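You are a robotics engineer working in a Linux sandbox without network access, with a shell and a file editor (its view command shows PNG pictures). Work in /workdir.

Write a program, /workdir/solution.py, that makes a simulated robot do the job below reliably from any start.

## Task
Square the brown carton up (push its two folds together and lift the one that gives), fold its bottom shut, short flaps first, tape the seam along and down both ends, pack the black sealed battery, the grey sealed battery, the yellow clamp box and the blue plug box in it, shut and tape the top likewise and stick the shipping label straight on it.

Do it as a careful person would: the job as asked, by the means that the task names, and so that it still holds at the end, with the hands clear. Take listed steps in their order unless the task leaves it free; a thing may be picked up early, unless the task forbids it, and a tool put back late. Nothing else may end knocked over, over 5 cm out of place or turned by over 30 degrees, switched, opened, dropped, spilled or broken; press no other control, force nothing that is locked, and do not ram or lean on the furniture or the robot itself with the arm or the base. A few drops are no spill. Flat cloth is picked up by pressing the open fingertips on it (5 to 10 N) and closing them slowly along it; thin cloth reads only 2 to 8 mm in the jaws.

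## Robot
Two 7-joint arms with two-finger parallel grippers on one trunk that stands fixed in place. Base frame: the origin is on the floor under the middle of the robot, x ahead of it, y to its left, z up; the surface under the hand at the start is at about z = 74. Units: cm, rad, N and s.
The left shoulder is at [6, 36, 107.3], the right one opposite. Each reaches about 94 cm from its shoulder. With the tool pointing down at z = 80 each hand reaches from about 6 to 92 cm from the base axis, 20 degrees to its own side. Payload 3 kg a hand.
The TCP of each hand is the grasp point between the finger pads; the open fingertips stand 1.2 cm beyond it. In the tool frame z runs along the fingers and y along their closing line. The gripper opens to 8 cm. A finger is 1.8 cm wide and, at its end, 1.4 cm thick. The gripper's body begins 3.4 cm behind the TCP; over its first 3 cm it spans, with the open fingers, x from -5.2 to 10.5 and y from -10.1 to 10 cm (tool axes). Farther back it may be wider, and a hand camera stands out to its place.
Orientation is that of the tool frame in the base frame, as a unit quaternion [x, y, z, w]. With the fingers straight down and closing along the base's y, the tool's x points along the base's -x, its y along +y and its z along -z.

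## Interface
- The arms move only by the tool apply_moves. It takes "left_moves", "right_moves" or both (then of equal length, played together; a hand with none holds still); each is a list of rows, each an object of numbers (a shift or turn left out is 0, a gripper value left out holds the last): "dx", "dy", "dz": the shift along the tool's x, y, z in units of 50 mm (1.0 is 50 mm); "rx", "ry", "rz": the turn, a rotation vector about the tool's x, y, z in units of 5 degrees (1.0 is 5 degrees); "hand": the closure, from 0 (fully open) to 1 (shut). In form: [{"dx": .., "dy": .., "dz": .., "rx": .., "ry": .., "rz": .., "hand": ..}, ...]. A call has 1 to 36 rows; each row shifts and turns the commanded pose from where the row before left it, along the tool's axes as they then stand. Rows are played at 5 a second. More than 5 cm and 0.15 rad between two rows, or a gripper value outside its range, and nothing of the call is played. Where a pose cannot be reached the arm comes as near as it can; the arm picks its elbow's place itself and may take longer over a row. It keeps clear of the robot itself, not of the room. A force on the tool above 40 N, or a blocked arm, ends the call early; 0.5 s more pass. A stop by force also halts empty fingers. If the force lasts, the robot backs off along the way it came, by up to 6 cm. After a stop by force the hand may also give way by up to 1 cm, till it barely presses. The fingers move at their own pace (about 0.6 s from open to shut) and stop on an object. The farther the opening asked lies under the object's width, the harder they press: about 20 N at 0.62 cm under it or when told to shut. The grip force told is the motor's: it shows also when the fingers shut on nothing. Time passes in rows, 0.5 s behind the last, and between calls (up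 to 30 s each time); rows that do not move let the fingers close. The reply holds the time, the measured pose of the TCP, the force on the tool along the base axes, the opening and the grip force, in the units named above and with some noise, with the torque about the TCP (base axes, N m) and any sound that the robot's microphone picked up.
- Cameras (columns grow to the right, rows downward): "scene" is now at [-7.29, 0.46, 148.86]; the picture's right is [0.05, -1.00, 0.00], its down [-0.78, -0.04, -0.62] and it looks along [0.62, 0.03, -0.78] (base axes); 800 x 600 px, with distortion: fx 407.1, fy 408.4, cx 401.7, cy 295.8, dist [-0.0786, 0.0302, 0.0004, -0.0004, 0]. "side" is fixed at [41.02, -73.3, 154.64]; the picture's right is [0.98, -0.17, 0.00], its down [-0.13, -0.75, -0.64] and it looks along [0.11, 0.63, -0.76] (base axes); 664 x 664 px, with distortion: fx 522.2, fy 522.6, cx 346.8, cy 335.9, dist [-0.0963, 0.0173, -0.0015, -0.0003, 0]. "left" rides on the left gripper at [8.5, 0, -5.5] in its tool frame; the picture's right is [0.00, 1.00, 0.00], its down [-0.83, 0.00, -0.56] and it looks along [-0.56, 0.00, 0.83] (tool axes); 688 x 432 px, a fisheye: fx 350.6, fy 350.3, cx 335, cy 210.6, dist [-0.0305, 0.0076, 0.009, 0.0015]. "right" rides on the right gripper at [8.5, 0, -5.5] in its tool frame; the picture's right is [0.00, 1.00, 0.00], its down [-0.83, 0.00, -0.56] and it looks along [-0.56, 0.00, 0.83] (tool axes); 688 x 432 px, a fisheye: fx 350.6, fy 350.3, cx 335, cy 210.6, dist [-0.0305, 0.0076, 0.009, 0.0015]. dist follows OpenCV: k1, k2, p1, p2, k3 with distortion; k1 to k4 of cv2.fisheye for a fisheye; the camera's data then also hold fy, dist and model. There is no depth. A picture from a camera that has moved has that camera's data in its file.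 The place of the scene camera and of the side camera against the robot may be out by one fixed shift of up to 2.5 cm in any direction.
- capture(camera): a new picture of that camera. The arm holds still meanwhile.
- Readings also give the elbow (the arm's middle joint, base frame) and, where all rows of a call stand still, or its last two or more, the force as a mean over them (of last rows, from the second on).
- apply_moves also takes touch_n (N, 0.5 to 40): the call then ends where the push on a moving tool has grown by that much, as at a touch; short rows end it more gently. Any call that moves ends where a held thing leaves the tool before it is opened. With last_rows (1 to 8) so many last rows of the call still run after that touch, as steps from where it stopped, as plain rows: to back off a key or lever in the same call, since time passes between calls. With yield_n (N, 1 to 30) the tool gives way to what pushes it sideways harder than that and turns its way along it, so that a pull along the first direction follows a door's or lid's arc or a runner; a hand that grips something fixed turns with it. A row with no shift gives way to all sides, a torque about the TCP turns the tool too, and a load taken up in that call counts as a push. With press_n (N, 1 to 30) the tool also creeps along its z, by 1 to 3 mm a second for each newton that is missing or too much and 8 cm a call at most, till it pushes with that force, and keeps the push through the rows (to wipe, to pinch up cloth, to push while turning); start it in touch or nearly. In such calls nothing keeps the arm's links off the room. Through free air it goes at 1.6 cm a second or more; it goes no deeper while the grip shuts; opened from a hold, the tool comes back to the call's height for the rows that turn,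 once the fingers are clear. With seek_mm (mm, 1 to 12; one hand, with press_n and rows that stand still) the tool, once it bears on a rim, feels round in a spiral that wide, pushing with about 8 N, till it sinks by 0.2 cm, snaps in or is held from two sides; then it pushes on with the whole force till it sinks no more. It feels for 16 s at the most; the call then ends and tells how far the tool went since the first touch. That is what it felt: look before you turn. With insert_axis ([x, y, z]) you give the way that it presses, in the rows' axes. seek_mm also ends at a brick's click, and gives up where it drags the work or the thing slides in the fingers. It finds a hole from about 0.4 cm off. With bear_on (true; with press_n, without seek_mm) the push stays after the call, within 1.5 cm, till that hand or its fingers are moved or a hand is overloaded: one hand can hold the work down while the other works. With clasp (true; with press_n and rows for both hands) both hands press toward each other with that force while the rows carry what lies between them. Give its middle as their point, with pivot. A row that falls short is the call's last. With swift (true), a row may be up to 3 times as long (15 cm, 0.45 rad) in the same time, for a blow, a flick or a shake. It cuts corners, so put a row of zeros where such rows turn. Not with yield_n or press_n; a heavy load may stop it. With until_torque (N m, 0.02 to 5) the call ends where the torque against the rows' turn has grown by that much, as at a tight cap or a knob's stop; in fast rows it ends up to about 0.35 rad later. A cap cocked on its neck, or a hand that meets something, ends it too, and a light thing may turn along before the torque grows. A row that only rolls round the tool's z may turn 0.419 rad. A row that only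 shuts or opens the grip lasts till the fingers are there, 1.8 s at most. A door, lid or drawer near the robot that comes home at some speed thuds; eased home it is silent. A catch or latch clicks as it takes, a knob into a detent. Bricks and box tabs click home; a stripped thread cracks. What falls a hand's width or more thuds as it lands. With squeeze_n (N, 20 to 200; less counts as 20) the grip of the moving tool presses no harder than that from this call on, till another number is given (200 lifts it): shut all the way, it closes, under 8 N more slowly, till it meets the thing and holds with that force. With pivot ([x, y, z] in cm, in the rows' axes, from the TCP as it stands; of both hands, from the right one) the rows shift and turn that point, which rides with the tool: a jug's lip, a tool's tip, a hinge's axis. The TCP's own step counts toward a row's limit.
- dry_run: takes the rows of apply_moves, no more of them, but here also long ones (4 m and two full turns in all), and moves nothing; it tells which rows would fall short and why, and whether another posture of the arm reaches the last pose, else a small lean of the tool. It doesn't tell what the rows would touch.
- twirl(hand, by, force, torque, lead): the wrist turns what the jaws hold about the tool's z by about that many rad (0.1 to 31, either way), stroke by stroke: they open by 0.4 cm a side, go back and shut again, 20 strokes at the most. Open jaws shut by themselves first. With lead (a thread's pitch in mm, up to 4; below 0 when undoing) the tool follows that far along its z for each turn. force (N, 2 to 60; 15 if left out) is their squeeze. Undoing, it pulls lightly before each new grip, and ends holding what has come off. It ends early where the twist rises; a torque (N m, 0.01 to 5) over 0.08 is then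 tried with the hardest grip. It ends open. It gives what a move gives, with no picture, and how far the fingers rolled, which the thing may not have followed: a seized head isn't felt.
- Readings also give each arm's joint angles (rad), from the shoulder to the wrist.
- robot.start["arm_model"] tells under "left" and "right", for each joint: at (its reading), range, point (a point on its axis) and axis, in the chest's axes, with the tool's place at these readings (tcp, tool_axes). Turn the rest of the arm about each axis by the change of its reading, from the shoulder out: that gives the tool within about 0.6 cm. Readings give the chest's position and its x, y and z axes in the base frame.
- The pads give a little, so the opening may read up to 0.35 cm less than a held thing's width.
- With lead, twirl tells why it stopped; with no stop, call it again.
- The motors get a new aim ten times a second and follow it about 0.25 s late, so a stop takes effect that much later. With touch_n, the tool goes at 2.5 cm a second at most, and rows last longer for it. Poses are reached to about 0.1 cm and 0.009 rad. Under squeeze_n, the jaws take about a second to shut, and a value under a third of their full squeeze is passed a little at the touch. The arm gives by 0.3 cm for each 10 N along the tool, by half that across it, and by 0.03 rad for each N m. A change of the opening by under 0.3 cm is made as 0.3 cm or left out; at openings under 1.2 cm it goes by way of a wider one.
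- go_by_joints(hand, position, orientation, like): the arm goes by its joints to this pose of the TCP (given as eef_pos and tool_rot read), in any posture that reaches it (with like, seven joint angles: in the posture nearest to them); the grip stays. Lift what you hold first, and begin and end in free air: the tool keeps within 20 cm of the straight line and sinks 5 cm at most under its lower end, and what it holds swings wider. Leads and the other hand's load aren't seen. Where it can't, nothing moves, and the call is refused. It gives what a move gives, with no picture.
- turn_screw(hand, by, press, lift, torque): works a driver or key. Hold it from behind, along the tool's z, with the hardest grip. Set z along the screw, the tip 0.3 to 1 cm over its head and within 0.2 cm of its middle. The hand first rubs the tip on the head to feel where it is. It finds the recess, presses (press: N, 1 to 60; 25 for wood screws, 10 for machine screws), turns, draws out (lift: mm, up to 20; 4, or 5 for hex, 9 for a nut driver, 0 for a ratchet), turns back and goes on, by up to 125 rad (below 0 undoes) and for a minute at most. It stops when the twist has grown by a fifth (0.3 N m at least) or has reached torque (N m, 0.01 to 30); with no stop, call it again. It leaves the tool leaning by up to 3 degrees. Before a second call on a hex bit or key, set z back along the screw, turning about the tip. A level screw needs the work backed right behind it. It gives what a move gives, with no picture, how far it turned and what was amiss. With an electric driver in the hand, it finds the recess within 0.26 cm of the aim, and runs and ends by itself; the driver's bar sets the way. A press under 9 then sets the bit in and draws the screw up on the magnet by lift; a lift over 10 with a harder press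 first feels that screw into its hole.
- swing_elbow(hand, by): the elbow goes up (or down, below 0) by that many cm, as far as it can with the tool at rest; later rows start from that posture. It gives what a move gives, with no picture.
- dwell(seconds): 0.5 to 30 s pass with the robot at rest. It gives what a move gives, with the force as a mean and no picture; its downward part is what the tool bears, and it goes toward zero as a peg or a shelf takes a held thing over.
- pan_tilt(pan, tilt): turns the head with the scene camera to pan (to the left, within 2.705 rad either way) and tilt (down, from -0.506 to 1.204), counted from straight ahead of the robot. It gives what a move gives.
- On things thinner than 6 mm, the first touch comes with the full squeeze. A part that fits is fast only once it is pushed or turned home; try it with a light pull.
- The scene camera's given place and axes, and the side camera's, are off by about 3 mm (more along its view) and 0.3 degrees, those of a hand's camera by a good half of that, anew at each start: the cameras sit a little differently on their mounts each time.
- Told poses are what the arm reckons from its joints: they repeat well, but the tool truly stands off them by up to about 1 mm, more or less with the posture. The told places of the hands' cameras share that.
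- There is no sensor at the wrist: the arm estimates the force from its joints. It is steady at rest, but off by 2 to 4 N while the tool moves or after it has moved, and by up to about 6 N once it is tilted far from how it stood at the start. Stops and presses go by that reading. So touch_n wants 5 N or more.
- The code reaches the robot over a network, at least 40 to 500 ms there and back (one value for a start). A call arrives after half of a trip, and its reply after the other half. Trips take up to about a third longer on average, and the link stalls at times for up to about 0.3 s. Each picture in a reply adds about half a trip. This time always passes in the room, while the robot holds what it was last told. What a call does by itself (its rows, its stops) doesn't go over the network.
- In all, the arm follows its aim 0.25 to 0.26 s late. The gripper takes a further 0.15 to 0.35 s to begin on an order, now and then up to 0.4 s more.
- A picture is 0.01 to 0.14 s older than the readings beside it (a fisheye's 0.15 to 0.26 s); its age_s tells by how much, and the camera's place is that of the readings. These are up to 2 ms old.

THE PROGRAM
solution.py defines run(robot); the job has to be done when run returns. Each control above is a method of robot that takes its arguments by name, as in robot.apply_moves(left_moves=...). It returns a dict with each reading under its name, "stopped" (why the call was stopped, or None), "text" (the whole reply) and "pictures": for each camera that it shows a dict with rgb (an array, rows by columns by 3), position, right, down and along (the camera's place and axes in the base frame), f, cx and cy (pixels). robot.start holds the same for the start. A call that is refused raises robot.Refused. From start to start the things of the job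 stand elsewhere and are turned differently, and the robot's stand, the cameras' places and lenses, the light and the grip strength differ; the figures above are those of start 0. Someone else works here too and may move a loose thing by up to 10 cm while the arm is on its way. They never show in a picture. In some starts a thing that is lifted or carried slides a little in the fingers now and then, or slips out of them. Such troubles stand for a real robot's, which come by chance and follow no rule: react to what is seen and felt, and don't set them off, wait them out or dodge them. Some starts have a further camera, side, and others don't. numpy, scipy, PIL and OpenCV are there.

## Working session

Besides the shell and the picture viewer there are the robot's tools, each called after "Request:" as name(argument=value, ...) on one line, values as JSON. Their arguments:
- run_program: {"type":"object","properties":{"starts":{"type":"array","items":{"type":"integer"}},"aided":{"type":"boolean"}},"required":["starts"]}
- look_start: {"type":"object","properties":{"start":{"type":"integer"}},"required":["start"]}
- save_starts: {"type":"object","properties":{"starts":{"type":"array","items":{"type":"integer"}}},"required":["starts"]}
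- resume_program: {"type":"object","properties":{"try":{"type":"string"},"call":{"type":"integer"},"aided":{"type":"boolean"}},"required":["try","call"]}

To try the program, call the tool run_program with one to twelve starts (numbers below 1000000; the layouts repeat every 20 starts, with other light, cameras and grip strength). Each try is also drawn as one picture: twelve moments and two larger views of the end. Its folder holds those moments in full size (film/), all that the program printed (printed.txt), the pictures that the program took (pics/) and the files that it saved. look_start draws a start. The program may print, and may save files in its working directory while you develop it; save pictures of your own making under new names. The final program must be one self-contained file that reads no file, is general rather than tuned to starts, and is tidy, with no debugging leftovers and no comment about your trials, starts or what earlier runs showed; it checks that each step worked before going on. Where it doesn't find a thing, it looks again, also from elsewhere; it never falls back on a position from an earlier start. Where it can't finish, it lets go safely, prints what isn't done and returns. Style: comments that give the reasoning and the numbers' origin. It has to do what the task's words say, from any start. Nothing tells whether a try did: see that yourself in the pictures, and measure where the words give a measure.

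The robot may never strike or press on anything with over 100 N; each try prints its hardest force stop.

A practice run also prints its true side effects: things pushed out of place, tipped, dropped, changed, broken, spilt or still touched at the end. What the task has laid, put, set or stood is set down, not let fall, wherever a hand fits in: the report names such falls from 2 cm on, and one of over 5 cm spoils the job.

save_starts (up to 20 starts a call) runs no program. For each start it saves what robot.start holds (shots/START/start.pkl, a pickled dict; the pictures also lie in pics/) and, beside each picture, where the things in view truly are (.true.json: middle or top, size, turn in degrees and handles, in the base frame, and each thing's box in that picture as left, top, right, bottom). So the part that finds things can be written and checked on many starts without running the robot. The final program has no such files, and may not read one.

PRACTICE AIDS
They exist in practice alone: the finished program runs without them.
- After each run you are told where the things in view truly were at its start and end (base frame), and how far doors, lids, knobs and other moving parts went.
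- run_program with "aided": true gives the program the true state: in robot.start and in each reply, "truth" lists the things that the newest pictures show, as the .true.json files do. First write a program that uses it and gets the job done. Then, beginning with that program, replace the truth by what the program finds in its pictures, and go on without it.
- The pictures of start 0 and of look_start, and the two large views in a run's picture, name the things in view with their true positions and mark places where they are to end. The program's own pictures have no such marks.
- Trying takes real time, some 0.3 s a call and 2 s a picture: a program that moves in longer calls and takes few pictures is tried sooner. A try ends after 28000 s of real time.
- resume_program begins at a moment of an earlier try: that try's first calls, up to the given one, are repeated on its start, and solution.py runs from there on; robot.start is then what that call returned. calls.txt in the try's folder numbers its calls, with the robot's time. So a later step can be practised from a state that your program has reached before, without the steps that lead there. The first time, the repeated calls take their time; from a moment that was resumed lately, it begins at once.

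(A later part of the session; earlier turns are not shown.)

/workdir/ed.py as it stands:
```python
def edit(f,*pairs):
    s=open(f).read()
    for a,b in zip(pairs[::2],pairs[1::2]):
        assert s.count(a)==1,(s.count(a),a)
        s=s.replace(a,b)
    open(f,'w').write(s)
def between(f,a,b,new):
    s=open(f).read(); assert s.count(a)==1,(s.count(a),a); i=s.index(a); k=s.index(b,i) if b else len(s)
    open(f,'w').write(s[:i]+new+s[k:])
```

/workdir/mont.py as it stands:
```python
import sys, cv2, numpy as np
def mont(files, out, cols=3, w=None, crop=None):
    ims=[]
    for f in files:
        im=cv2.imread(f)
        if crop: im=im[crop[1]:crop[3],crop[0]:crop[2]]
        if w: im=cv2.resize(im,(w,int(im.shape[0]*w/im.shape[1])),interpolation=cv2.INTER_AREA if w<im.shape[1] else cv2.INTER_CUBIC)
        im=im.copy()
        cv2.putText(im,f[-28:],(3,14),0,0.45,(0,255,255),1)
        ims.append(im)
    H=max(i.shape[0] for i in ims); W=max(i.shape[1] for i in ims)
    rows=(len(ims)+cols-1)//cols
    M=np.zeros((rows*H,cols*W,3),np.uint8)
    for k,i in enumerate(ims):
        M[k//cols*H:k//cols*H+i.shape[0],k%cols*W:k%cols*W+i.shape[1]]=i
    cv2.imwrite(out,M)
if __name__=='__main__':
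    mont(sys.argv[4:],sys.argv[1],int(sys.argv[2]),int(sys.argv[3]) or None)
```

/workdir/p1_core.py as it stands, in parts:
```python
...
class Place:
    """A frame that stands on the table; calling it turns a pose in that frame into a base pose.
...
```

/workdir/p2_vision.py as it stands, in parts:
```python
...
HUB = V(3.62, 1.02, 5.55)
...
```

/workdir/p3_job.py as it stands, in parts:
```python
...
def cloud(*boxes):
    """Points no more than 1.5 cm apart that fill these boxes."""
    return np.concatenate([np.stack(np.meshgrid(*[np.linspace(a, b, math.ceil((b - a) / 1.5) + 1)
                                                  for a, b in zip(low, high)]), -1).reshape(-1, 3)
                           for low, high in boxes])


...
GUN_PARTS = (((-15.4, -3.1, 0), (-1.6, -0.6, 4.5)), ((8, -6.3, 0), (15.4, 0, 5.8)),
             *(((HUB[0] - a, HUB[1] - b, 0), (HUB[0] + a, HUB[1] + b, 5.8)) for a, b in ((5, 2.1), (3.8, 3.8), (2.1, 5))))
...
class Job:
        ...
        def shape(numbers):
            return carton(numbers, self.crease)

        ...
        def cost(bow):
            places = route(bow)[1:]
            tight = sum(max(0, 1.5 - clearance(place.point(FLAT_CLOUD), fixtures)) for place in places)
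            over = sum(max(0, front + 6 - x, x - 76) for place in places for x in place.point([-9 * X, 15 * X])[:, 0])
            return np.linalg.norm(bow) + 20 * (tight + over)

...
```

```bash
cd /workdir && sed -n 688,1035p p3_job.py; cat t18.py; cat x1.py
```

```text
        if min(self.flaps[:2]) < 35:
            raise Trouble('the long flaps do not stay folded')

    def fold_bottom(self):
        self.attempt(lambda: self.spread_flap(34), self.see_box)
        self.release_flap(34)
        self.fold()

    # -------------------------------------------------------------------------- taping

    def gun_goal(self):
        """Just short of the gun's own place; or, if it has to be turned over first, where there is room for that."""
        if self.gun.side < 0:
            return Place(self.home.x - 3, self.box.y - 34, -47, -1)
        return Place(*self.home.point(-2 * X)[:2], self.home.yaw + 6)

    def gun_route(self, others):
        """The cheapest way to the gun's goal, on a grid of its roll's place (2 cm) and its yaw (10 degrees).

        A step costs more the nearer the gun comes to other things, to the table's edge or to the end of the arms' reach.
        """
        goal, taken = self.gun_goal(), np.zeros(PLAN.shape[:2], bool)
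        for thing in others:
            taken |= footprint(corners([thing]))
        room = (ndimage.distance_transform_edt(~taken) - ndimage.distance_transform_edt(taken)) / 2
        hubs = PLAN[::4, ::4]
        far = np.minimum(*(np.linalg.norm(hubs - SHOULDER[:2] * (1, side), axis=2) for side in (1, -1)))
        cost = np.dstack([1 + 50 * ~on_table(self.edges, 6)[::4, ::4] + np.maximum(0, far - EASY_REACH)] * 36)
        points = cloud(*[(low[:2], high[:2]) for low, high in GUN_PARTS]) - HUB[:2]
        for k in range(36):
            offsets = np.round(2 * points @ Place(0, 0, 10 * k, goal.side).axes[:2, :2].T).astype(int)
            least = np.min([np.roll(room, -offset, (0, 1))[::4, ::4] for offset in offsets], axis=0)
            cost[..., k] += 3 * np.maximum(0, 3 - least)**2

        def state(place):
            return V(*(place.point(HUB)[:2] - hubs[0, 0]) / 2, place.yaw / 10)

        def cell(numbers):
            return tuple(np.round(numbers).astype(int) % cost.shape)

        steps = np.concatenate([np.eye(3, dtype=int), -np.eye(3, dtype=int)])
        left = np.full(cost.shape, np.inf)
        left[cell(state(goal))] = 0
        for _ in range(120):
            left = np.minimum(left, cost + np.min([np.roll(left, step, (0, 1, 2)) for step in steps], axis=0))
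        way = [np.round(state(self.gun))]
        while 0 < left[cell(way[-1])] < np.inf:
            way.append(min(way[-1] + steps, key=lambda numbers: left[cell(numbers)]))
        end = way[-1] + wrap(state(goal) - way[-1], 1)
        way = ndimage.uniform_filter1d([state(self.gun)] * 3 + way + [end] * 3, 5, axis=0, mode='nearest')
        return [Place(*(hubs[0, 0] + 2 * V(x, y) - Place(0, 0, 10 * k, goal.side).point(HUB)[:2]), 10 * k, goal.side)
                for x, y, k in way]

    def plan_slide(self):
        """The hand that can follow the gun's way the farthest with its fingertips on the roll, and its poses."""
        others = self.fixtures(gun=False) + self.goods() + [solid(self.box, (-12.5, -9, 0), (12.5, 9, self.crease + 4))]
        route, ways = self.gun_route(others), []
        for hand, spin, lean in itertools.product(HANDS, range(0, 360, 15), (0, 20, -20)):
            def wrist(pose):
                """How far the arm has to reach, and how far its last joint has to roll (it can from -119 to 209)."""
                arm = backed(pose, 24)[0] - SHOULDER * (1, SIDE[hand], 1)
                return np.linalg.norm(arm), swing_and_roll(hand, pose[1])[1] + SIDE[hand] * bearing(arm)

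            def can(pose):
                reach, roll = wrist(pose)
                return 25 < reach < EASY_REACH + 7 and -80 < roll < 185 and clearance(hand_cloud(pose, 7), others) > 0.5

            axes = rot(Z, spin) @ rot(Y, lean) @ DOWN
            poses = list(itertools.takewhile(can, (place(HUB, axes, TIP) for place in route)))
            if len(poses) > 4:
                ways.append((len(poses) - abs(lean) / 8 - abs(np.mean([wrist(pose)[1] for pose in poses]) - 50) / 50, hand, poses))
        for _, hand, poses in sorted(ways, key=lambda way: -way[0])[:12]:
            if self.arms.reaches(hand, way_over(hand, self.arms.aim[hand], poses[0], self.crease + 12)):
                return hand, poses
        raise Trouble('the tape gun lies where no hand gets at it')

    def slide_gun(self):
        """The open fingertips press on the roll, wide enough apart to turn it, and slide the gun along."""
        arms, (hand, poses) = self.arms, self.plan_slide()
        arms.travel(self.crease + 12, 7, **{hand: shifted(poses[0], 2.5 * Z)})
        arms.one(hand, shifted(poses[0], -0.5 * Z), step=0.3, touch_n=8)
        touch = arms.aim[hand][0] - poses[0][0]
        arms.one(hand, [shifted(pose, touch) for pose in poses[:1] * 4 + poses], step=2, turn=8, press_n=14, may_stop=True)
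        arms.one(hand, shifted(arms.aim[hand], 3 * Z), step=1.5)

    def turn_gun_over(self):
        """Stands the gun on the edge that its roll and its roller make, and lays it over with a new grip."""
        arms, gun, edge = self.arms, self.gun, 8.33 * heading(43)
        laid = Place(*gun.point(2 * edge + 5.8 * unit(edge))[:2], gun.yaw + 94)

        def raised(place, deg, point, axes):
            hinge, turn = place.point(edge), rot(np.cross(Z, place.axes @ edge), deg)
            position, axes = place(point, axes)
            return hinge + turn @ (position - hinge), turn @ axes

        for place, angles, grip in ((gun, range(0, 91, 10), (GUN_GRIP - 2.8 * X, DOWN)),
                                    (laid, range(90, 29, -10), (GUN_GRIP - 10.5 * X, frame(edge, heading(133))))):
            way = [raised(place, deg, *grip) for deg in angles]
            arms.travel(30, 6, right=backed(way[0], 5))
            if arms.go(right=way[0], step=0.5, touch_n=12):
                raise Trouble('the fingers missed the tape gun')
            arms.jaws(0, 'right', squeeze_n=85)
            arms.go(right=way, step=1.2, turn=4)
            arms.jaws(6, 'right')
            arms.go(right=backed(way[-1], 7), step=1)

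    def see_gun(self, slack=12):
        """Looks at the gun from close by. One that has fallen is first brought back to within `slack` of its place."""
        def astray():
            goal, most = (self.home, slack) if self.gun.side > 0 else (self.gun_goal(), 5)
            return self.gun.apart(goal) > most or abs(wrap(self.gun.yaw - goal.yaw)) > 20

        for _ in range(16):
            before = self.gun
            if self.home and astray():
                self.slide_gun()
                self.find_gun()
                continue
            # Tilted toward the roll, the camera has the handle and the hub in one picture.
            self.arms.travel(self.crease + 12, OPEN, right=look_pose(before.point((-14, -2, 30)), before.point((-4, -1, 3)),
                                                                     -before.axes[:, 0]))
            self.gun, fit = see_gun_at(self.view('right'), before)
            if fit < 0.5:
                self.find_gun()
            elif self.gun.apart(before) < 3 and before.side < 0:
                self.turn_gun_over()
                self.find_gun()
            elif self.gun.apart(before) < 3:
                self.home = self.home or self.gun
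                if not astray():
                    return
        raise Trouble('the tape gun could not be brought back to its place')

    def take_gun(self):
        arms = self.arms
        for _ in range(3):
            self.see_gun()
            # On the handle alone a weak grip is prised open by 4 N at the roller. So the fingers
            # slide along it until one of them bears on the roll, which they push 0.8 cm ahead.
            short = self.gun(GUN_GRIP - 2 * X, DOWN)
            arms.travel(12, 5.5, right=shifted(short, 4 * Z))
            if not arms.go(right=short, step=0.5, touch_n=12):
                arms.jaws(2.7, 'right')
                arms.go(right=self.gun(GUN_GRIP + 0.8 * X, DOWN), step=0.4)
                arms.jaws(0, 'right', squeeze_n=85)
                if abs(arms.gap('right') - 2.2) < 0.5:
                    self.put_back['right'] = self.return_gun
                    return
                arms.jaws(4, 'right')
            arms.go(right=[short, shifted(short, 10 * Z)], step=2)
        raise Trouble('the tape gun could not be picked up')

    def lifting_gun(self, slid=0.0):
        """The gun's head may lie under the label's free end, so it is swung aside before it is lifted."""
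        grip, swung = GUN_GRIP - slid * X, rot(Z, 22) @ rot(Y, 2) @ DOWN
        return [self.gun(grip + 0.7 * Z, rot(Y, 2) @ DOWN), self.gun(grip + 0.7 * Z, swung), self.gun(grip + 10 * Z, swung)]

    def return_gun(self):
        arms, (_, y, high) = self.arms, self.roller_at()
        self.gun = self.home
        over = shifted(arms.aim['right'], max(0, self.crease + 5 - high) * Z)
        way = [over, shifted(over, -(y + 24) * Y)] if y > -12 else []
        arms.go(right=way + [self.roller(0, 12, 50, -28, 60, 20)], step=3.5)
        slid = self.gun_in_hand()[1]
        arms.go(right=self.lifting_gun(slid)[-1], step=3.5)
        arms.go(right=self.lifting_gun(slid)[::-1], step=1.6, turn=6)
        grip = GUN_GRIP - slid * X
        arms.go(right=self.gun(grip, DOWN), step=0.3, touch_n=10)
        arms.jaws(3.6, 'right')
        self.put_back.pop('right', None)
        arms.go(right=[self.gun(grip + by, DOWN) for by in (-1.2 * X, -1.2 * X + 12 * Z)], step=2.5)

    def gun_in_hand(self):
        """By how much the gun is turned in the jaws, and how far it has slid out of them.

        The handle's top passes right under the hand's camera. It reaches 12.3 cm out of the fingers
        when it is held as it should be, and its end comes into the picture at 8.3.
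        """
        view, (position, axes) = self.view('right'), self.arms.pose('right')
        xs, ys = np.arange(0, 8.3, 0.1), np.arange(-3.5, 3.5, 0.05)
        red = sample(view.colour('red')[0], view.project(position + [[axes @ (x, y, -1.45) for y in ys] for x in xs]))
        handle = xs[red.sum(1) > 15]
        if not len(handle):
            raise Trouble('the tape gun is not seen in the fingers')
        outer = red[xs > 5.7].sum(0) + 1e-6
        return bearing((7, outer @ ys / outer.sum())), 12.3 - handle[-1] if handle[-1] < 8 else 0.0

    def roller(self, x, high, lean, y=0, tip=0, yaw=0):
        """The pose with the roller there; `lean` turns the handle from upright toward the robot, `tip` to the left.

        The gun is carried low and tipped: should it slip, it then falls flat on the side that it lay on.
        """
        turned = rot(Z, self.askew)
        axes = rot(Z, yaw) @ rot(X, -tip) @ frame(Y, V(-sin(lean), 0, cos(lean)))
        return self.box(V(x, y, high), axes @ turned.T, turned @ ROLLER)

    def roller_at(self):
        position, axes = self.arms.pose('right')
        return self.box.local(position + axes @ rot(Z, self.askew) @ ROLLER)

    def feel(self, start, toward, lean, give, most):
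        """Steps the roller toward the carton until it lags its aim by `give`, or has gone `most`.

        The wrist's give is a finer gauge than the force that the arm estimates. A weak grip is
        prised open before the wrist gives that much; it then presses as hard as it can.
        Returns the last aim, and whether the give was reached.
        """
        def lag():
            return (aim - self.roller_at()) @ toward

        aim, gone = start, 0.0
        free = lag()
        while gone < most and lag() - free < give:
            gone = min(most, gone + max(0.2, give + 0.1 - (lag() - free)))
            aim = start + gone * toward
            self.arms.go(right=self.roller(aim[0], aim[2], lean), step=0.4)
        return aim, lag() - free >= give

    def touch(self, start, toward, give):
        aim, met = self.feel(start, toward, 8, give, 3.5)
        if not met:
            raise Trouble('the roller did not meet the carton')
        return aim

    def run_tape(self):
        """Up the far wall, along the seam toward the robot, and down the near wall."""
        arms, box, top = self.arms, self.box, self.crease + 1.5 * BOARD
        wall = LONG + BOARD / 2 + ROLLER_RADIUS

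        def on_both_flaps(high):
            return box(V(-7.5, 0, top + high), frame(slant(heading(-52), 33), -heading(-52)), TIP_FORE)

        def beside_seam(high):
            return box(V(-2, 6.3, top + high), frame(slant(-Y, 38), Y), TIP_FORE)

        arms.travel(top + 12, OPEN, left=on_both_flaps(7))
        arms.go(left=on_both_flaps(0.3), step=0.8)
        arms.bear('left', 16)
        straight, self.askew, low = self.gun_in_hand()[0], 0.0, top - 7
        arms.go(right=self.lifting_gun(), step=1.6, turn=6)
        arms.go(right=[self.roller(15, 12, 40, -32, 55), self.roller(17, low + 5, 20, -22, 50), self.roller(17, low + 1, 8, -12, 40),
                       self.roller(17, low, 8, -3, 25), self.roller(wall + 1.6, low, 8)], step=3)
        if self.gun_in_hand()[1]:
            raise Trouble('the tape gun has slid in the fingers')
        touching = self.touch(V(wall + 1.6, 0, low), -X, 0.25)
        corner = self.roller_at()[0] - ROLLER_RADIUS
        # The tape's end takes hold under 5 N, at 0.1 cm of give a newton. It is then heard to unroll, every 2 cm.
        arms.listen()
        for give, most in ((0.48, 2.2), (0.64, 2.7), (0.8, 3.2)):
            arms.go(right=self.roller(touching[0], low, 8), step=0.5)
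            far = self.feel(touching, -X, 8, give, most)[0][0]
            arms.go(right=self.roller(far, low + 2.6, 8), step=0.6)
            if 'rip' in arms.listen():
                break
            arms.go(right=self.roller(touching[0] + 0.5, low + 2.6, 8), step=1)
        else:
            raise Trouble('the tape does not take hold')
        arms.go(right=[self.roller(far, top - 0.5, 8), self.roller(corner + 0.6, top + 0.9, 8),
                       self.roller(corner + 0.2, top + 1.6, 8), self.roller(corner - 0.6, top + 1.8, 8)], step=0.6)
        high = self.touch(V(corner - 0.6, 0, top + 1.8), -Z, 0.2)[2]
        arms.go(right=self.roller(3.5, high, 8), step=0.7)
        # A third of the seam is taped and holds; the left hand makes way.
        arms.settle('left')
        arms.go(left=[shifted(arms.aim['left'], 3 * Z), shifted(arms.aim['left'], 5 * Z + 6 * Y), beside_seam(4)], step=2)
        arms.settle('left')
        arms.go(left=beside_seam(0.3), step=1)
        arms.bear('left', 14)
        near = corner - 2 * LONG - BOARD
        arms.go(right=[self.roller(-5, high, 22), self.roller(near, high + 0.05, 55), self.roller(near - 1.0, high - 0.1, 60),
                       self.roller(near - 1.8, high - 1.0, 65), self.roller(near - 2.0, top - 1.2, 65)], step=0.7, turn=3)
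        self.end_tape(near - 1.9, top, straight)
        arms.settle('left')
        arms.go(left=[shifted(arms.aim['left'], by) for by in (5 * Z, 8 * Z + 12 * Y)], step=3)

    def end_tape(self, start, top, straight):
        """Rolls the tape down the near wall and cuts it. A weak grip lets the gun turn by up to 8 degrees
        each time the roller is pressed on, so its handle is looked at before and after."""
        arms = self.arms
        self.askew = self.gun_in_hand()[0] - straight
        arms.listen()
        # The tape sticks on only if the roller meets the wall within about 2 cm of where it left the top.
        for depth in (0.8, 0.3, 1.3):
            arms.go(right=[self.roller(start, high, 65) for high in (self.roller_at()[2], top - depth)], step=0.7)
            x = self.feel(V(start, 0, top - depth), X, 65, 0.4, 1.9)[0][0]
            if 'rip' in arms.listen():
                break
        reckoned = self.roller_at()
        level = 2 * top - depth - reckoned[2]               # the aim that puts the sagging roller level with the top
        self.askew = self.gun_in_hand()[0] - straight
        x += self.roller_at()[0] - reckoned[0]
        arms.go(right=self.roller(x, level - 7, 62), step=0.7, turn=3)
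        arms.listen()
        # The blade trails the roller by 1.5 cm and meets the wall at a lean of 43 degrees, where the roll
        # just clears the carton's edge. Tilting on about the blade draws the tape taut over the teeth.
        for off, depth, lean in ((0, 6.8, 43), (0.2, 6.7, 41), (0.3, 6.5, 39), (0.7, 6.3, 37), (1.2, 6.2, 35), (2.0, 6.1, 33)):
            arms.go(right=self.roller(x - off, level - depth, lean), step=0.7, turn=3)
            if 'snap' in arms.listen():
                break
        # Tape that is not quite through parts as the gun goes sideways, while the left hand still holds the carton.
        arms.go(right=[self.roller(x - 3.6, top - 6, 38), self.roller(x - 4.2, top - 5, 35, -5, 10, 6)], step=1)
        # So near the shoulder, the hand would tip through the line of its forearm if it weren't yawed too.
        arms.go(right=[self.roller(-16, top - 4, 35, -15, 32, 16), self.roller(-8, 12, 42, -23, 50, 20)], step=3)

    def taped(self):
        """Looks at the seam and at 4.5 cm of each end wall below it.

        The tape is glossy, so its own colour varies; but it is always redder than the card beside it, by 0.12 or more.
        """
        top, redder = self.crease + 1.5 * BOARD, []
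        self.see_box(SHUT)
        self.arms.travel(top + 12, may_stop=True,
                         **{hand: self.box(V(16 * end, 3 * end, top + 10), frame(-Z, end * X)) for hand, end in SIDE.items()})
        for hand, end in SIDE.items():
            view = self.view(hand)
            line = V(*[(end * x, 0, top) for x in range(12)], *[(end * (LONG + BOARD / 2), 0, top - z) for z in (1.5, 2.5, 3.5, 4.5)])
            on, beside = (sample(view.red, view.project(self.box.point([line + y * Y for y in ys]))).mean(0)
                          for ys in ((-1.2, -0.6, 0.6, 1.2), (-4.4, -3.8, 3.8, 4.4)))
            redder += list(on - beside)
        return min(redder) > 0.06

    def tape(self):
        """If the gun slips out on its way back, it is fetched, and the seam is taped again only if that is needed."""
        self.home, laid = None, False

        def once():
            self.park()
            if not laid:
                self.take_gun()
                self.run_tape()
                self.return_gun()
            self.see_gun(3.5)
            self.park()
            if not laid and not self.taped():
                raise Trouble('the tape does not lie along the whole seam and down both ends')

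        def look_again():
            nonlocal laid
            self.see_box()
            laid = min(self.flaps[:2]) > 80 and self.taped()
            self.find_gun()

        self.attempt(once, look_again, 5)

    # -------------------------------------------------------------------------- packing

    def put_in(self, item, end, lean, opening):
        arms, (long, wide, high) = self.arms, item.size

import json,sys,time,collections
exec(''.join(open(f).read() for f in ('p1_core.py','p2_vision.py','p3_job.py')))
src=open('dbg.py').read(); exec(src[src.index('def _load'):src.index('def _tr(')])
class A:
    aim={h:(V(42,42*SIDE[h],110),rolled(h,45)) for h in HANDS}
    def reaches(s,h,w): return True
def trial(seed):
    rng=np.random.default_rng(seed); L=json.load(open('lays.json')); k=seed%20; st=L[k].get('state',L[k])
    j=Job.__new__(Job); vars(j).update(_load(st)); j.arms=A(); j.choose_station(); j.box=j.station; j.home=j.gun; j.crease=ON_FLAPS
    j.items={n:Item(n,Place(x,j.box.y+y,90),GOODS[n][1:]) for n,(x,y) in zip(GOODS,((71,25),(71,37),(62,43),(52,43)))}
    others=j.fixtures(gun=False)+j.goods()+[solid(j.box,(-12.4,-8.9,0),(12.4,8.9,22))]; P=cloud(*GUN_PARTS)
    for _ in range(3000):
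        far=rng.random()<.6
        g=Place(*j.box.point((rng.uniform(10,26),rng.uniform(-25,20),0) if far else (rng.uniform(-22,10),rng.uniform(-30,15),0))[:2],rng.normal(-90 if far else -30,40),rng.choice((1,-1)))
        if clearance(g.point(P),others)>0 and g.point(HUB)[0]>j.edges[0]+3: break
    else: return 'none',0,0,''
    j.gun=g; worst=9; t0=time.time()
    for n in range(10):
        goal,most=(j.home,3.5) if g.side>0 else (j.gun_goal(),5)
        if j.gun.apart(goal)<=most and abs(wrap(j.gun.yaw-goal.yaw))<=20: return 'ok',n,worst,(k,g,g.side,round((time.time()-t0)/max(n,1),1))
        try: hand,poses=j.plan_slide()
        except Trouble: return 'stuck',n,worst,(k,j.box,g,g.side,j.gun)
        r=j.gun_route(j.fixtures(gun=False) + j.goods() + [solid(j.box, (-12.5, -9, 0), (12.5, 9, j.crease + 4))])[:len(poses)]
        worst=min(worst,*[clearance(p.point(P),others) for p in r]); j.gun=r[-1]
    return 'loop',10,worst,(k,j.box,g,g.side,j.gun)
if __name__=='__main__':
    from multiprocessing import Pool
    R=Pool(6).map(trial,range(int(sys.argv[1])))
    print(collections.Counter((r[0],r[1]) for r in R)); print([r[3][-1] for r in R if r[0]=='ok'][:8])
    for r in R:
        if r[0]!='ok' or r[2]<-0.5: print(r[0],r[1],round(r[2],1),r[3])
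DROPS = [('far', 2), ('near', 2), ('far', 3), ('near', 3),('near',4), ('far', 4)]
def experiment(j,a):
    top=j.crease+1.5*BOARD; wall=LONG+BOARD/2+ROLLER_RADIUS
    j.home=None
    for kind,t in DROPS:
        j.park(); j.take_gun()
        def on(high): return j.box(V(-7.5 if kind=='far' else 2, 0, top + high), frame(slant(heading(-52), 33), -heading(-52)), TIP_FORE)
        a.travel(top + 12, OPEN, left=on(7)); a.go(left=on(0.3), step=0.8); a.bear('left', 16)
        a.go(right=j.lifting_gun(), step=1.6, turn=6)
        j.askew=0
        if kind=='far':
            low=top-7; w=[j.roller(15, 12, 40, -32, 55), j.roller(17, low+5, 20, -22, 50), j.roller(17, low+1, 8, -12, 40), j.roller(17, low, 8, -3, 25),j.roller(wall + 1.6, low, 8)]
        else:
            w=[j.roller(0, 12, 50, -28, 60,20), j.roller(-8, 12, 42, -23, 50,20), j.roller(-16, top - 4, 35, -15, 32,16),j.roller(-17.5, top - 5, 35, -5, 10,6)]
        a.go(right=w[:t],step=3)
        LOG('DROP',kind,t,np.round(j.roller_at(),1))
        a.jaws(4,'right'); a.wait(1.5); LOG('LANDED',_tr('red tape gun'),_carton())
        j.put_back.clear(); j.let_go()
        j.see_box((50,50,89,89)); j.find_gun()
        j.see_gun(3.5); LOG('HOME',j.home,_tr('red tape gun'))
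```

```bash
cd /workdir && cat > e.py <<'EOF'
from ed import *
edit('p3_job.py', "points = cloud(*[(low[:2], high[:2]) for low, high in GUN_PARTS]) - HUB[:2]",
 "points = (cloud(*[(low, (*high[:2], 0)) for low, high in GUN_PARTS]) - HUB)[:, :2]")
EOF
PYTHONPATH=. python3 e.py; sed -i 's/Pool(6)/Pool(2)/' t18.py; time OMP_NUM_THREADS=1 timeout 550 python3 t18.py 60
```

```text
Counter({('ok', 1): 46, ('ok', 3): 4, ('stuck', 0): 4, ('ok', 2): 3, ('ok', 5): 1, ('stuck', 4): 1, ('stuck', 2): 1})
[10.6, 12.0, 9.0, 8.9, 9.2, 9.0, 7.5, 10.3]
stuck 0 9 (17, (51.0, 7.0, 0.0 deg), (75.7, 18.7, -98.4 deg), np.int64(-1), (75.7, 18.7, -98.4 deg))
stuck 0 9 (18, (52.0, 12.0, 0.0 deg), (76.7, -7.1, -90.6 deg), np.int64(-1), (76.7, -7.1, -90.6 deg))
stuck 4 0.5 (17, (51.0, 7.0, 0.0 deg), (74.6, 13.5, -45.2 deg), np.int64(1), (84.2, -2.5, -70.0 deg))
stuck 0 9 (18, (52.0, 12.0, 0.0 deg), (75.4, 9.3, -136.4 deg), np.int64(-1), (75.4, 9.3, -136.4 deg))
stuck 0 9 (17, (51.0, 7.0, 0.0 deg), (67.9, 14.7, -77.2 deg), np.int64(1), (67.9, 14.7, -77.2 deg))
stuck 2 1.0 (18, (52.0, 12.0, 0.0 deg), (69.6, 26.3, -15.8 deg), np.int64(1), (84.2, -4.4, 90.0 deg))
real	5m35.765s
user	4m47.701s
sys	5m50.141s
```

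```bash
cd /workdir && grep -n "^PLAN\|^HUB\|^def footprint\|^def on_table" -A6 p2_vision.py | head -50; ./mk x=x1.py 088_start39 4
```

```text
314:PLAN_X, PLAN_Y = np.arange(10, 125, 0.5), np.arange(-100, 100, 0.5)
315:PLAN = np.dstack(np.meshgrid(PLAN_X, PLAN_Y, indexing='ij'))
316-
317-
318-def plan_of(view, image):
319-    return sample(image * view.seen, view.project(np.dstack([PLAN, np.full(PLAN.shape[:2], TABLE)])))
320-
321-
--
350:HUB = V(3.62, 1.02, 5.55)
351-GUN = {1: np.concatenate([block((-15.2, -2.8, 1.4), (-2.3, -0.85, 4.4)), disc(HUB, 3.75)]),
352-       -1: np.concatenate([block((-15.2, -2.8, 1.4), (-4, -0.85, 4.4)), np.maximum(disc(HUB, 3.75)[1:], (-9, 1.9, 0))])}
353-# The label lies on its feeder, x pointing away from its free end.
354-LABEL_HIGH = 7.5
355-LABEL = np.array([face(V(-5.7, -3.8, 0), 11.4 * X, 7.6 * Y)])
356-# The face of the instruction card leans back from its foot.
--
494:def on_table(edges, margin=0.0):
495-    front, back, right, left = edges
496-    return ((PLAN[..., 0] > front + margin) & (PLAN[..., 0] < back - margin)
497-            & (PLAN[..., 1] > right + margin) & (PLAN[..., 1] < left - margin))
498-
499-
500-def hidden_by(view, faces, margin):
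--
507:def footprint(points, margin=0.0):
508-    """The cells of the plan within `margin` of the points' convex hull."""
509-    cells = (np.reshape(points, (-1, 3))[:, 1::-1] - (PLAN_Y[0], PLAN_X[0])) * 2
510-    mask = np.ones(PLAN.shape[:2], np.uint8)
511-    cv2.fillConvexPoly(mask, cv2.convexHull(np.round(cells).astype(np.int32)), 0)
512-    return cv2.distanceTransform(mask, cv2.DIST_L2, 5) <= 2 * margin
513-
try 088_start39 call 151
```

```bash
cd /workdir && cat > e.py <<'EOF'
from ed import *
edit('p3_job.py', """            offsets = np.round(2 * points @ Place(0, 0, 10 * k, goal.side).axes[:2, :2].T).astype(int)
            least = np.min([np.roll(room, -offset, (0, 1))[::4, ::4] for offset in offsets], axis=0)
            cost[..., k] += 3 * np.maximum(0, 3 - least)**2
""", """            shape = np.zeros((81, 81), np.uint8)
            shape[tuple(40 + np.round(2 * points @ Place(0, 0, 10 * k, goal.side).axes[:2, :2].T).astype(int).T)] = 1
            cost[..., k] += 3 * np.maximum(0, 3 - cv2.erode(room, shape)[::4, ::4])**2
""")
EOF
PYTHONPATH=. python3 e.py; time OMP_NUM_THREADS=1 timeout 550 python3 t18.py 10;  ./mk x=x1.py 088_start39 4
```

```text
Counter({('ok', 1): 10})
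[5.5, 5.5, 4.4, 4.7, 4.0, 4.2, 3.1, 5.8]
try 088_start39 call 151
real	0m26.603s
user	0m34.048s
sys	0m12.942s
```

Request:
resume_program(try="088_start39", call=151, aided=true)

```text
start 39: the program crashed; ended at 488 s after 48 calls; force stops 0; side effects: none; picture: runs/094_start39/film.png
truly, at the start (base frame, cm): brown carton middle [38.3, 12.3, 74.2], turned -77.0 degrees; black sealed battery middle [52.1, 34.6, 76.9], turned 65.0 degrees; brown carton inside top [33.9, 11.2, 82.8], turned -77.0 degrees; grey sealed battery middle [34.8, 32.5, 76.9], turned 175.0 degrees; yellow clamp box middle [68.0, 11.7, 76.0], turned -94.0 degrees; blue plug box middle [67.2, 30.7, 76.2], turned 131.0 degrees; shipping label middle [67.2, -30.6, 81.5], turned -94.0 degrees; brown carton back top flap middle [51.4, -2.1, 75.2], turned to 0.0 degrees (shut 90.0, open 0.0); brown carton right top flap middle [51.8, -5.6, 74.5], turned to -0.0 degrees (shut 90.0, open 0.0); brown carton back wall middle [42.2, -4.3, 75.2], turned to 178.0 degrees (shut 90.0, open 0.0); brown carton right wall middle [43.0, -7.7, 74.5], turned to 2.0 degrees (shut 90.0, open 0.0); brown carton front top flap middle [47.4, 14.4, 74.2], turned to 0.0 degrees (shut 90.0, open 0.0); brown carton back bottom flap middle [33.1, -6.4, 75.2], turned to 0.0 degrees (shut 90.0, open 0.0); brown carton left top flap middle [46.2, 17.8, 74.9], turned to 0.0 degrees (shut 90.0, open 0.0); brown carton right bottom flap middle [34.3, -9.8, 74.5], turned to -0.0 degrees (shut 90.0, open 0.0); brown carton left wall middle [37.5, 15.7, 74.9], turned to 2.0 degrees (shut 90.0, open 0.0)
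truly, at the end (base frame, cm): brown carton middle [51.5, 17.1, 87.6], turned 176.0 degrees; black sealed battery middle [71.0, 41.8, 76.9], turned 90.0 degrees; brown carton inside top [51.0, 8.4, 92.1], turned 176.0 degrees; grey sealed battery middle [76.0, 33.4, 76.9], turned 90.0 degrees; yellow clamp box middle [53.3, 50.1, 76.0], turned 0.0 degrees; blue plug box middle [62.3, 50.0, 76.2], turned -180.0 degrees; shipping label middle [67.2, -30.6, 81.5], turned -94.0 degrees; brown carton front bottom flap middle [51.3, 13.7, 95.3], turned to 52.8 degrees (shut 90.0, open 0.0); brown carton right bottom flap middle [43.0, 8.9, 92.5], turned to 88.1 degrees (shut 90.0, open 0.0); brown carton right wall middle [38.7, 9.2, 87.6], turned to 89.2 degrees (shut 90.0, open 0.0); brown carton front top flap middle [51.5, 17.0, 78.3], turned to 1.8 degrees (shut 90.0, open 0.0); brown carton left bottom flap middle [58.7, 8.0, 92.5], turned to 88.0 degrees (shut 90.0, open 0.0); brown carton back bottom flap middle [50.4, 3.2, 95.3], turned to 52.8 degrees (shut 90.0, open 0.0); label feeder middle [69.7, -30.7, 77.7], turned -94.0 degrees
truly, parts that move: brown carton back top flap turns from 90 (shut) to 0 (open) degrees: 0 at the start, 0 to 2.3 on the way, 0.3 at the end; brown carton right top flap turns from 90 (shut) to 0 (open) degrees: -0 at the start, -0 to -0 on the way, 0 at the end; brown carton back wall turns from 90 (shut) to 0 (open) degrees: 178 at the start, 90.8 to 178 on the way, 90.8 at the end; brown carton right wall turns from 90 (shut) to 0 (open) degrees: 2 at the start, 2 to 89.2 on the way, 89.2 at the end; brown carton front top flap turns from 90 (shut) to 0 (open) degrees: 0 at the start, 0 to 1.8 on the way, 1.8 at the end; brown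 carton back bottom flap turns from 90 (shut) to 0 (open) degrees: 0 at the start, 0 to 90.3 on the way, 52.8 at the end; brown carton left top flap turns from 90 (shut) to 0 (open) degrees: 0 at the start, 0 to 0.2 on the way, 0.2 at the end; brown carton right bottom flap turns from 90 (shut) to 0 (open) degrees: -0 at the start, -0 to 90 on the way, 88.1 at the end
Traceback (most recent call last):
  File "solution.py", line 2142, in run
    j=Job(robot); _job[0]=j; vars(j).update(_load(RESUME["state"])); experiment(j,j.arms)
                                                                     ~~~~~~~~~~^^^^^^^^^^
  File "solution.py", line 2138, in experiment
    j.see_box((50,50,89,89)); j.find_gun()
                              ~~~~~~~~~~^^
  File "solution.py", line 2077, in g
    r = f(*a, **k); LOG('       >', name, show(r, *a)); return r
  File "solution.py", line 991, in find_gun
    self.gun = self.find('tape gun', lambda view: search_gun(view, on_table(self.edges)), first)
               ~~~~~~~~~^^^^^^^^^^^^^^^^^^^^^^^^^^^^^^^^^^^^^^^^^^^^^^^^^^^^^^^^^^^^^^^^^^^^^^^^
  File "solution.py", line 964, in find
    raise Trouble('the %s was not found' % name)
<run_path>.Trouble: the tape gun was not found
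```

```bash
cd /workdir && ./lq 094 160 | tail -30; ls runs/094_start39/pics | tail -12; sed -n 300,420p p2_vision.py
```

```text
 433.3 let_go:97 R[66.2,-5.6,106.4] F[2,-1,-2] g6.5
 437.7 park:121 R[42.1,-42.0,110.0] F[0,-1,-2] g8.0
 440.5 watch:131 L[45.3,24.6,114.3] F[-2,-1,-1] g8.0 R[45.1,-10.4,114.4] F[0,-2,0] g8.0 w=89
 440.5 watch:133 PIC ['left']
 440.5 watch:133 PIC ['right']
       > refine [51.2  8.5 -3.9  0.2 55.6 58.1 89.  89. ] fit 0.75
       > see_box ((51.2, 8.5, -3.9 deg), array([56., 58., 89., 89.]), 'w=89')
 444.4 park:121 R[42.1,-42.1,110.0] F[0,2,-1] g8.0
 444.4 look_aroun:138 PIC ['scene']
 448.2 look_aroun:144 L[67.1,14.9,110.7] F[0,-2,-1] g8.0 w=89
 448.2 look_aroun:145 PIC ['left']
 452.1 park:121 R[42.1,-42.0,110.0] F[0,-1,-0] g8.0
 455.5 look_aroun:144 R[66.8,-4.8,110.7] F[-0,-0,-0] g8.0 w=89
 455.5 look_aroun:145 PIC ['right']
 459.5 park:121 R[42.1,-42.1,109.9] F[0,1,-0] g8.0
 461.9 look_aroun:144 L[51.7,30.0,112.3] F[-2,-1,0] g8.0 w=89
 461.9 look_aroun:145 PIC ['left']
 465.0 park:121 R[42.1,-41.9,110.1] F[-0,0,-1] g8.0
 467.4 look_aroun:144 R[51.5,-28.0,112.2] F[0,-1,-1] g8.0
 467.4 look_aroun:145 PIC ['right']
 470.4 park:121 R[42.0,-42.0,110.1] F[2,-0,0] g8.0
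 473.6 look_aroun:144 L[51.6,5.0,112.2] F[-0,-2,1] g8.0 w=89
 473.6 look_aroun:145 PIC ['left']
 477.3 park:121 R[42.1,-42.0,110.0] F[0,-0,-0] g8.0
 479.7 look_aroun:144 L[51.7,55.0,112.3] F[0,-2,0] g8.0
 479.7 look_aroun:145 PIC ['left']
 482.9 park:121 R[41.9,-42.0,110.0] F[0,-1,-0] g8.0
 485.3 look_aroun:144 R[51.7,-52.0,112.3] F[1,-0,-2] g8.0
 485.3 look_aroun:145 PIC ['right']
 488.2 park:121 R[42.0,-42.0,110.1] F[1,0,-0] g8.0
224_right.json
224_right.png
227_left.json
227_left.png
230_right.json
230_right.png
234_left.json
234_left.png
237_left.json
237_left.png
240_right.json
240_right.png
def match(views, kind, faces, starts, steps=(1.6, 1.6, 16)):
    """The best place of a rigid shape near these starts, and how well it fits there (0 to 1)."""
    shape = standing(faces)
    rough = max((climb(lambda p: overlap(views, kind, shape(p)), start, steps, 2) for start in starts),
                key=lambda found: found[1])[0]
    numbers, support = refine(views, kind, shape, rough, (2, 2, 15))
    inner = faces.mean((0, 1)) + 0.7 * (faces - faces.mean((0, 1)))
    filled = [view.share(kind, Place(*numbers).point([inner, (inner + inner.mean(1, keepdims=True)) / 2]))
              for view in views]
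    filled = [value for value in filled if not math.isnan(value)]
    return Place(*numbers), support * min(1.0, np.mean(filled) / 0.7) if filled else 0.0


# A plan of the table in cells of 0.5 cm: rows along x, columns along y.
PLAN_X, PLAN_Y = np.arange(10, 125, 0.5), np.arange(-100, 100, 0.5)
PLAN = np.dstack(np.meshgrid(PLAN_X, PLAN_Y, indexing='ij'))


def plan_of(view, image):
    return sample(image * view.seen, view.project(np.dstack([PLAN, np.full(PLAN.shape[:2], TABLE)])))


def spots(view, kind, height, blur, within, count):
    """The places where the colour is densest, taken to lie at that height over the table."""
    dense = cv2.GaussianBlur(plan_of(view, view.colour(kind)[0]) * within, (0, 0), 2 * blur)
    found = []
    while len(found) < count and dense.max() > 0.2:
        spot = PLAN[np.unravel_index(dense.argmax(), dense.shape)]
        found.append(spot + (view.eye[:2] - spot) * height / (view.eye[2] - TABLE))
        dense[np.linalg.norm(PLAN - spot, axis=2) < 4 * blur] = 0
    return found


# ------------------------------------------------------------------------------ the things

# Colour, length, width and height of the goods.
GOODS = {'yellow clamp box': ('yellow', 8.5, 5.0, 4.0), 'blue plug box': ('blue', 8.0, 4.5, 4.5),
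         'black sealed battery': ('black', 9.7, 4.3, 5.2), 'grey sealed battery': ('grey', 9.7, 2.5, 5.2)}
TERMINALS = 0.6                     # they stand out of a battery's top by this much

# The carton: half its length and width to the middle of the board, the board and a flap's width.
LONG, SHORT, BOARD, FLAP = 12.17, 8.68, 0.35, 8.6
# The height of the short flaps' creases when it stands on its open top flaps, and on its shut bottom.
ON_FLAPS, ON_BOTTOM = 18.3, 9.95
# Flat or as a tube its frame lies in the middle of the long wall that is on the table, with x
# toward the fold that has to be lifted. The upper layer's slots lie one short wall from the other fold.
FLAT = block((-11.9, -13.7, 0), (29.1, 13.7, 0.9))
SLOT = 2 * SHORT - LONG

# The red parts of the lying tape gun: the handle and the roll's hub. On its other side a plate hides some of both.
HUB = V(3.62, 1.02, 5.55)
GUN = {1: np.concatenate([block((-15.2, -2.8, 1.4), (-2.3, -0.85, 4.4)), disc(HUB, 3.75)]),
       -1: np.concatenate([block((-15.2, -2.8, 1.4), (-4, -0.85, 4.4)), np.maximum(disc(HUB, 3.75)[1:], (-9, 1.9, 0))])}
# The label lies on its feeder, x pointing away from its free end.
LABEL_HIGH = 7.5
LABEL = np.array([face(V(-5.7, -3.8, 0), 11.4 * X, 7.6 * Y)])
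# The face of the instruction card leans back from its foot.
LEAFLET = np.array([face(V(0, -21, 0), 42 * Y, V(15.7, 0, 26.5))])
FEEDER = block((-3.0, -5.9, 0), (8.3, 5.9, LABEL_HIGH))


def tube(numbers):
    """The carton lying with open ends: x, y, yaw and the angle of its short walls."""
    rise = 2 * (SHORT + BOARD / 2) * V(cos(numbers[3]), 0, sin(numbers[3]))
    near, along, deep = V(-LONG - BOARD / 2, -13.55, 0), (2 * LONG + BOARD) * X, 27.1 * Y
    return Place(*numbers[:3]).point([face(near, along, deep), face(near + rise, along, deep),
                                      face(near, rise, deep), face(near + along, rise, deep)])


def carton(numbers, crease):
    """The standing carton: x, y, yaw, its skew, and how far the flaps at +y, -y, +x and -x are folded in."""
    a, b = LONG + BOARD / 2, SHORT + BOARD / 2
    faces = [face(V(-a, -b, 0), 2 * a * X, 2 * b * Y)]
    for (out, along, far, half, high), fold in zip(((Y, X, b, a, crease + BOARD), (-Y, X, b, a, crease + BOARD),
                                                    (X, Y, a, b, crease), (-X, Y, a, b, crease)), numbers[4:]):
        faces.append(face(far * out - half * along, 2 * half * along, high * Z))
        half -= 0.4
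        faces.append(face((far - 0.1) * out - half * along + high * Z, 2 * half * along,
                          FLAP * (Z * cos(fold) - out * sin(fold))))
    faces = np.array(faces)
    faces[..., 0] += faces[..., 1] * sin(numbers[3])
    return Place(*numbers[:3]).point(faces)


class Item:
    """One of the goods as it lies: `size` is along its place's x, along its y, and upward."""

    def __init__(self, name, place, size):
        self.name, self.place, self.size = name, place, size

    def faces(self):
        return self.place.point(item_faces(self.size))


def item_faces(size):
    return block((-size[0] / 2, -size[1] / 2, 0), (size[0] / 2, size[1] / 2, size[2]))


def see_item(views, name, starts):
    """Tries the three faces it may lie on; the one it is meant to stand on wins a near tie."""
    kind, long, wide, high = GOODS[name]
    best, best_fit = None, 0.0
    for size, doubt in (((long, wide, high), 0), ((long, high, wide), 0.08), ((max(wide, high), min(wide, high), long), 0.12)):
        place, fit = match(views, kind, item_faces(size), starts)
        if fit - doubt > best_fit:
            best, best_fit = Item(name, place, size), fit - doubt
        if best_fit > 0.9:
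            break
    return best, best_fit


def search_item(view, name, within):
    found = [see_item([view], name, [(*spot, yaw) for yaw in (0, 60, 120)])
             for spot in spots(view, GOODS[name][0], 2.5, 1.5, within, 3)]
    return max(found + [(None, 0.0)], key=lambda pair: pair[1])


def search_flat(view, within):
    """The flat carton, turned the way its dark slots tell."""
    middle = FLAT.mean((0, 1))
    spot = spots(view, 'brown', 0.9, 7, within, 1)
```

```bash
cd /workdir && ./lq 094 160 | grep -E "DROP|LANDED"; ls runs/094_start39/pics | tail -24 | grep png; sed -n 420,493p p2_vision.py; cd runs/094_start39/pics; python3 /workdir/mont.py /workdir/v/a.png 3 600 $(ls *.png | tail -9); ls /workdir/runs/094_start39/film
```

```text
DROP far 2 [ 16.9 -21.9  16.7]
LANDED None w=88
194_right.png
216_left.png
217_right.png
219_scene.png
221_left.png
224_right.png
227_left.png
230_right.png
234_left.png
237_left.png
240_right.png
    spot = spots(view, 'brown', 0.9, 7, within, 1)
    if not spot:
        return None, 0.0
    place, fit = match([view], 'brown', FLAT - middle * X, [(*spot[0], yaw) for yaw in (0, 60, 120)], (3, 3, 16))
    ways = [Place(*(place.origin - middle[0] * heading(yaw))[:2], wrap(yaw)) for yaw in (place.yaw, place.yaw + 180)]

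    def slot_depth(way):
        lines = [[(SLOT + du, v, 1.3) for v in (-12, -10, -8, -6, 6, 8, 10, 12)] for du in np.arange(-2, 2.1, 0.2)]
        light = sample(view.light, view.project(way.point(lines))).mean(1)
        return np.median(light) - light.min()

    return max(ways, key=slot_depth), fit


def see_gun_at(view, near):
    """The round hub fits whichever way the gun is turned, so the fit counts only as far as the handle shows.

    With the plate on top, a third of the outline is the plate's and not quite where the shape has it.
    """
    place, fit = match([view], 'red', GUN[near.side] * (1, near.side, 1), [(near.x, near.y, near.yaw)])
    fit *= 1 if near.side > 0 else 1.5
    place = Place(place.x, place.y, place.yaw, near.side)
    return place, fit * np.nan_to_num(view.share('red', place.point([(x, -1.83, 4) for x in np.arange(-14.5, -5, 0.5)])))


def search_gun(view, within):
    """Each red spot may be the hub of a gun that lies rightly, or the handle or the hub of one that doesn't."""
    def worth(place):
        return overlap([view], 'red', place.point(GUN[place.side]))

    found = []
    for spot in spots(view, 'red', 5, 2, within, 2):
        for side, part in ((1, HUB), (-1, V(-9.6, -1.83, 0)), (-1, HUB + 2.2 * Y)):
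            starts = [Place(*(spot - Place(0, 0, yaw, side).point(part)[:2]), yaw, side) for yaw in range(-180, 180, 6)]
            found.append(see_gun_at(view, max(starts, key=worth)))
    return max(found, key=lambda pair: worth(pair[0])) if found else (None, 0.0)


def see_label(views, starts):
    """The label on its feeder: a white patch in a dark block."""
    def worth(numbers):
        place = Place(*numbers)
        return overlap(views, 'black', place.point(FEEDER)) - 2 * overlap(views, 'black', place.point(LABEL + LABEL_HIGH * Z))

    rough = max((climb(worth, start, (2, 2, 12)) for start in starts), key=lambda found: found[1])[0]
    numbers, support = refine(views, 'white', standing(LABEL + LABEL_HIGH * Z), rough, (2, 2, 15))
    return Place(*numbers), support


def search_label(view, within):
    found = [see_label([view], [(spot[0] + dx, spot[1], yaw) for dx in (-3, 2) for yaw in (-25, 0, 25)])
             for spot in spots(view, 'black', 5, 4, within, 3)]
    return max(found + [(None, 0.0)], key=lambda pair: pair[1])


def table_edges(view):
    """The rectangle (front, back, right, left) that holds the most light grey and the least else."""
    bare = (np.abs(view.red) < 0.09) & (np.abs(view.yellow) < 0.09) & (view.light > -0.42)
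    votes = plan_of(view, bare.astype(np.float32)) - 0.45
    rows, columns = slice(None), slice(*np.searchsorted(PLAN_Y, (-55, 55)))

    def best_run(values):
        sums = np.r_[0, np.cumsum(values)]
        end = int((sums - np.minimum.accumulate(sums)).argmax())
        return slice(int(sums[:end + 1].argmin()), end)

    for _ in range(2):
        rows = best_run((votes[:, columns] - 0.1).sum(1))
        columns = best_run(votes[rows].sum(0))
    if rows.stop - rows.start < 80 or columns.stop - columns.start < 160:
        return None
    return PLAN_X[rows.start], PLAN_X[rows.stop - 1], PLAN_Y[columns.start], PLAN_Y[columns.stop - 1]


00_380s.png
01_380s.png
02_402s.png
03_402s.png
04_425s.png
05_425s.png
06_445s.png
07_445s.png
08_470s.png
09_470s.png
10_488s.png
11_488s.png
```

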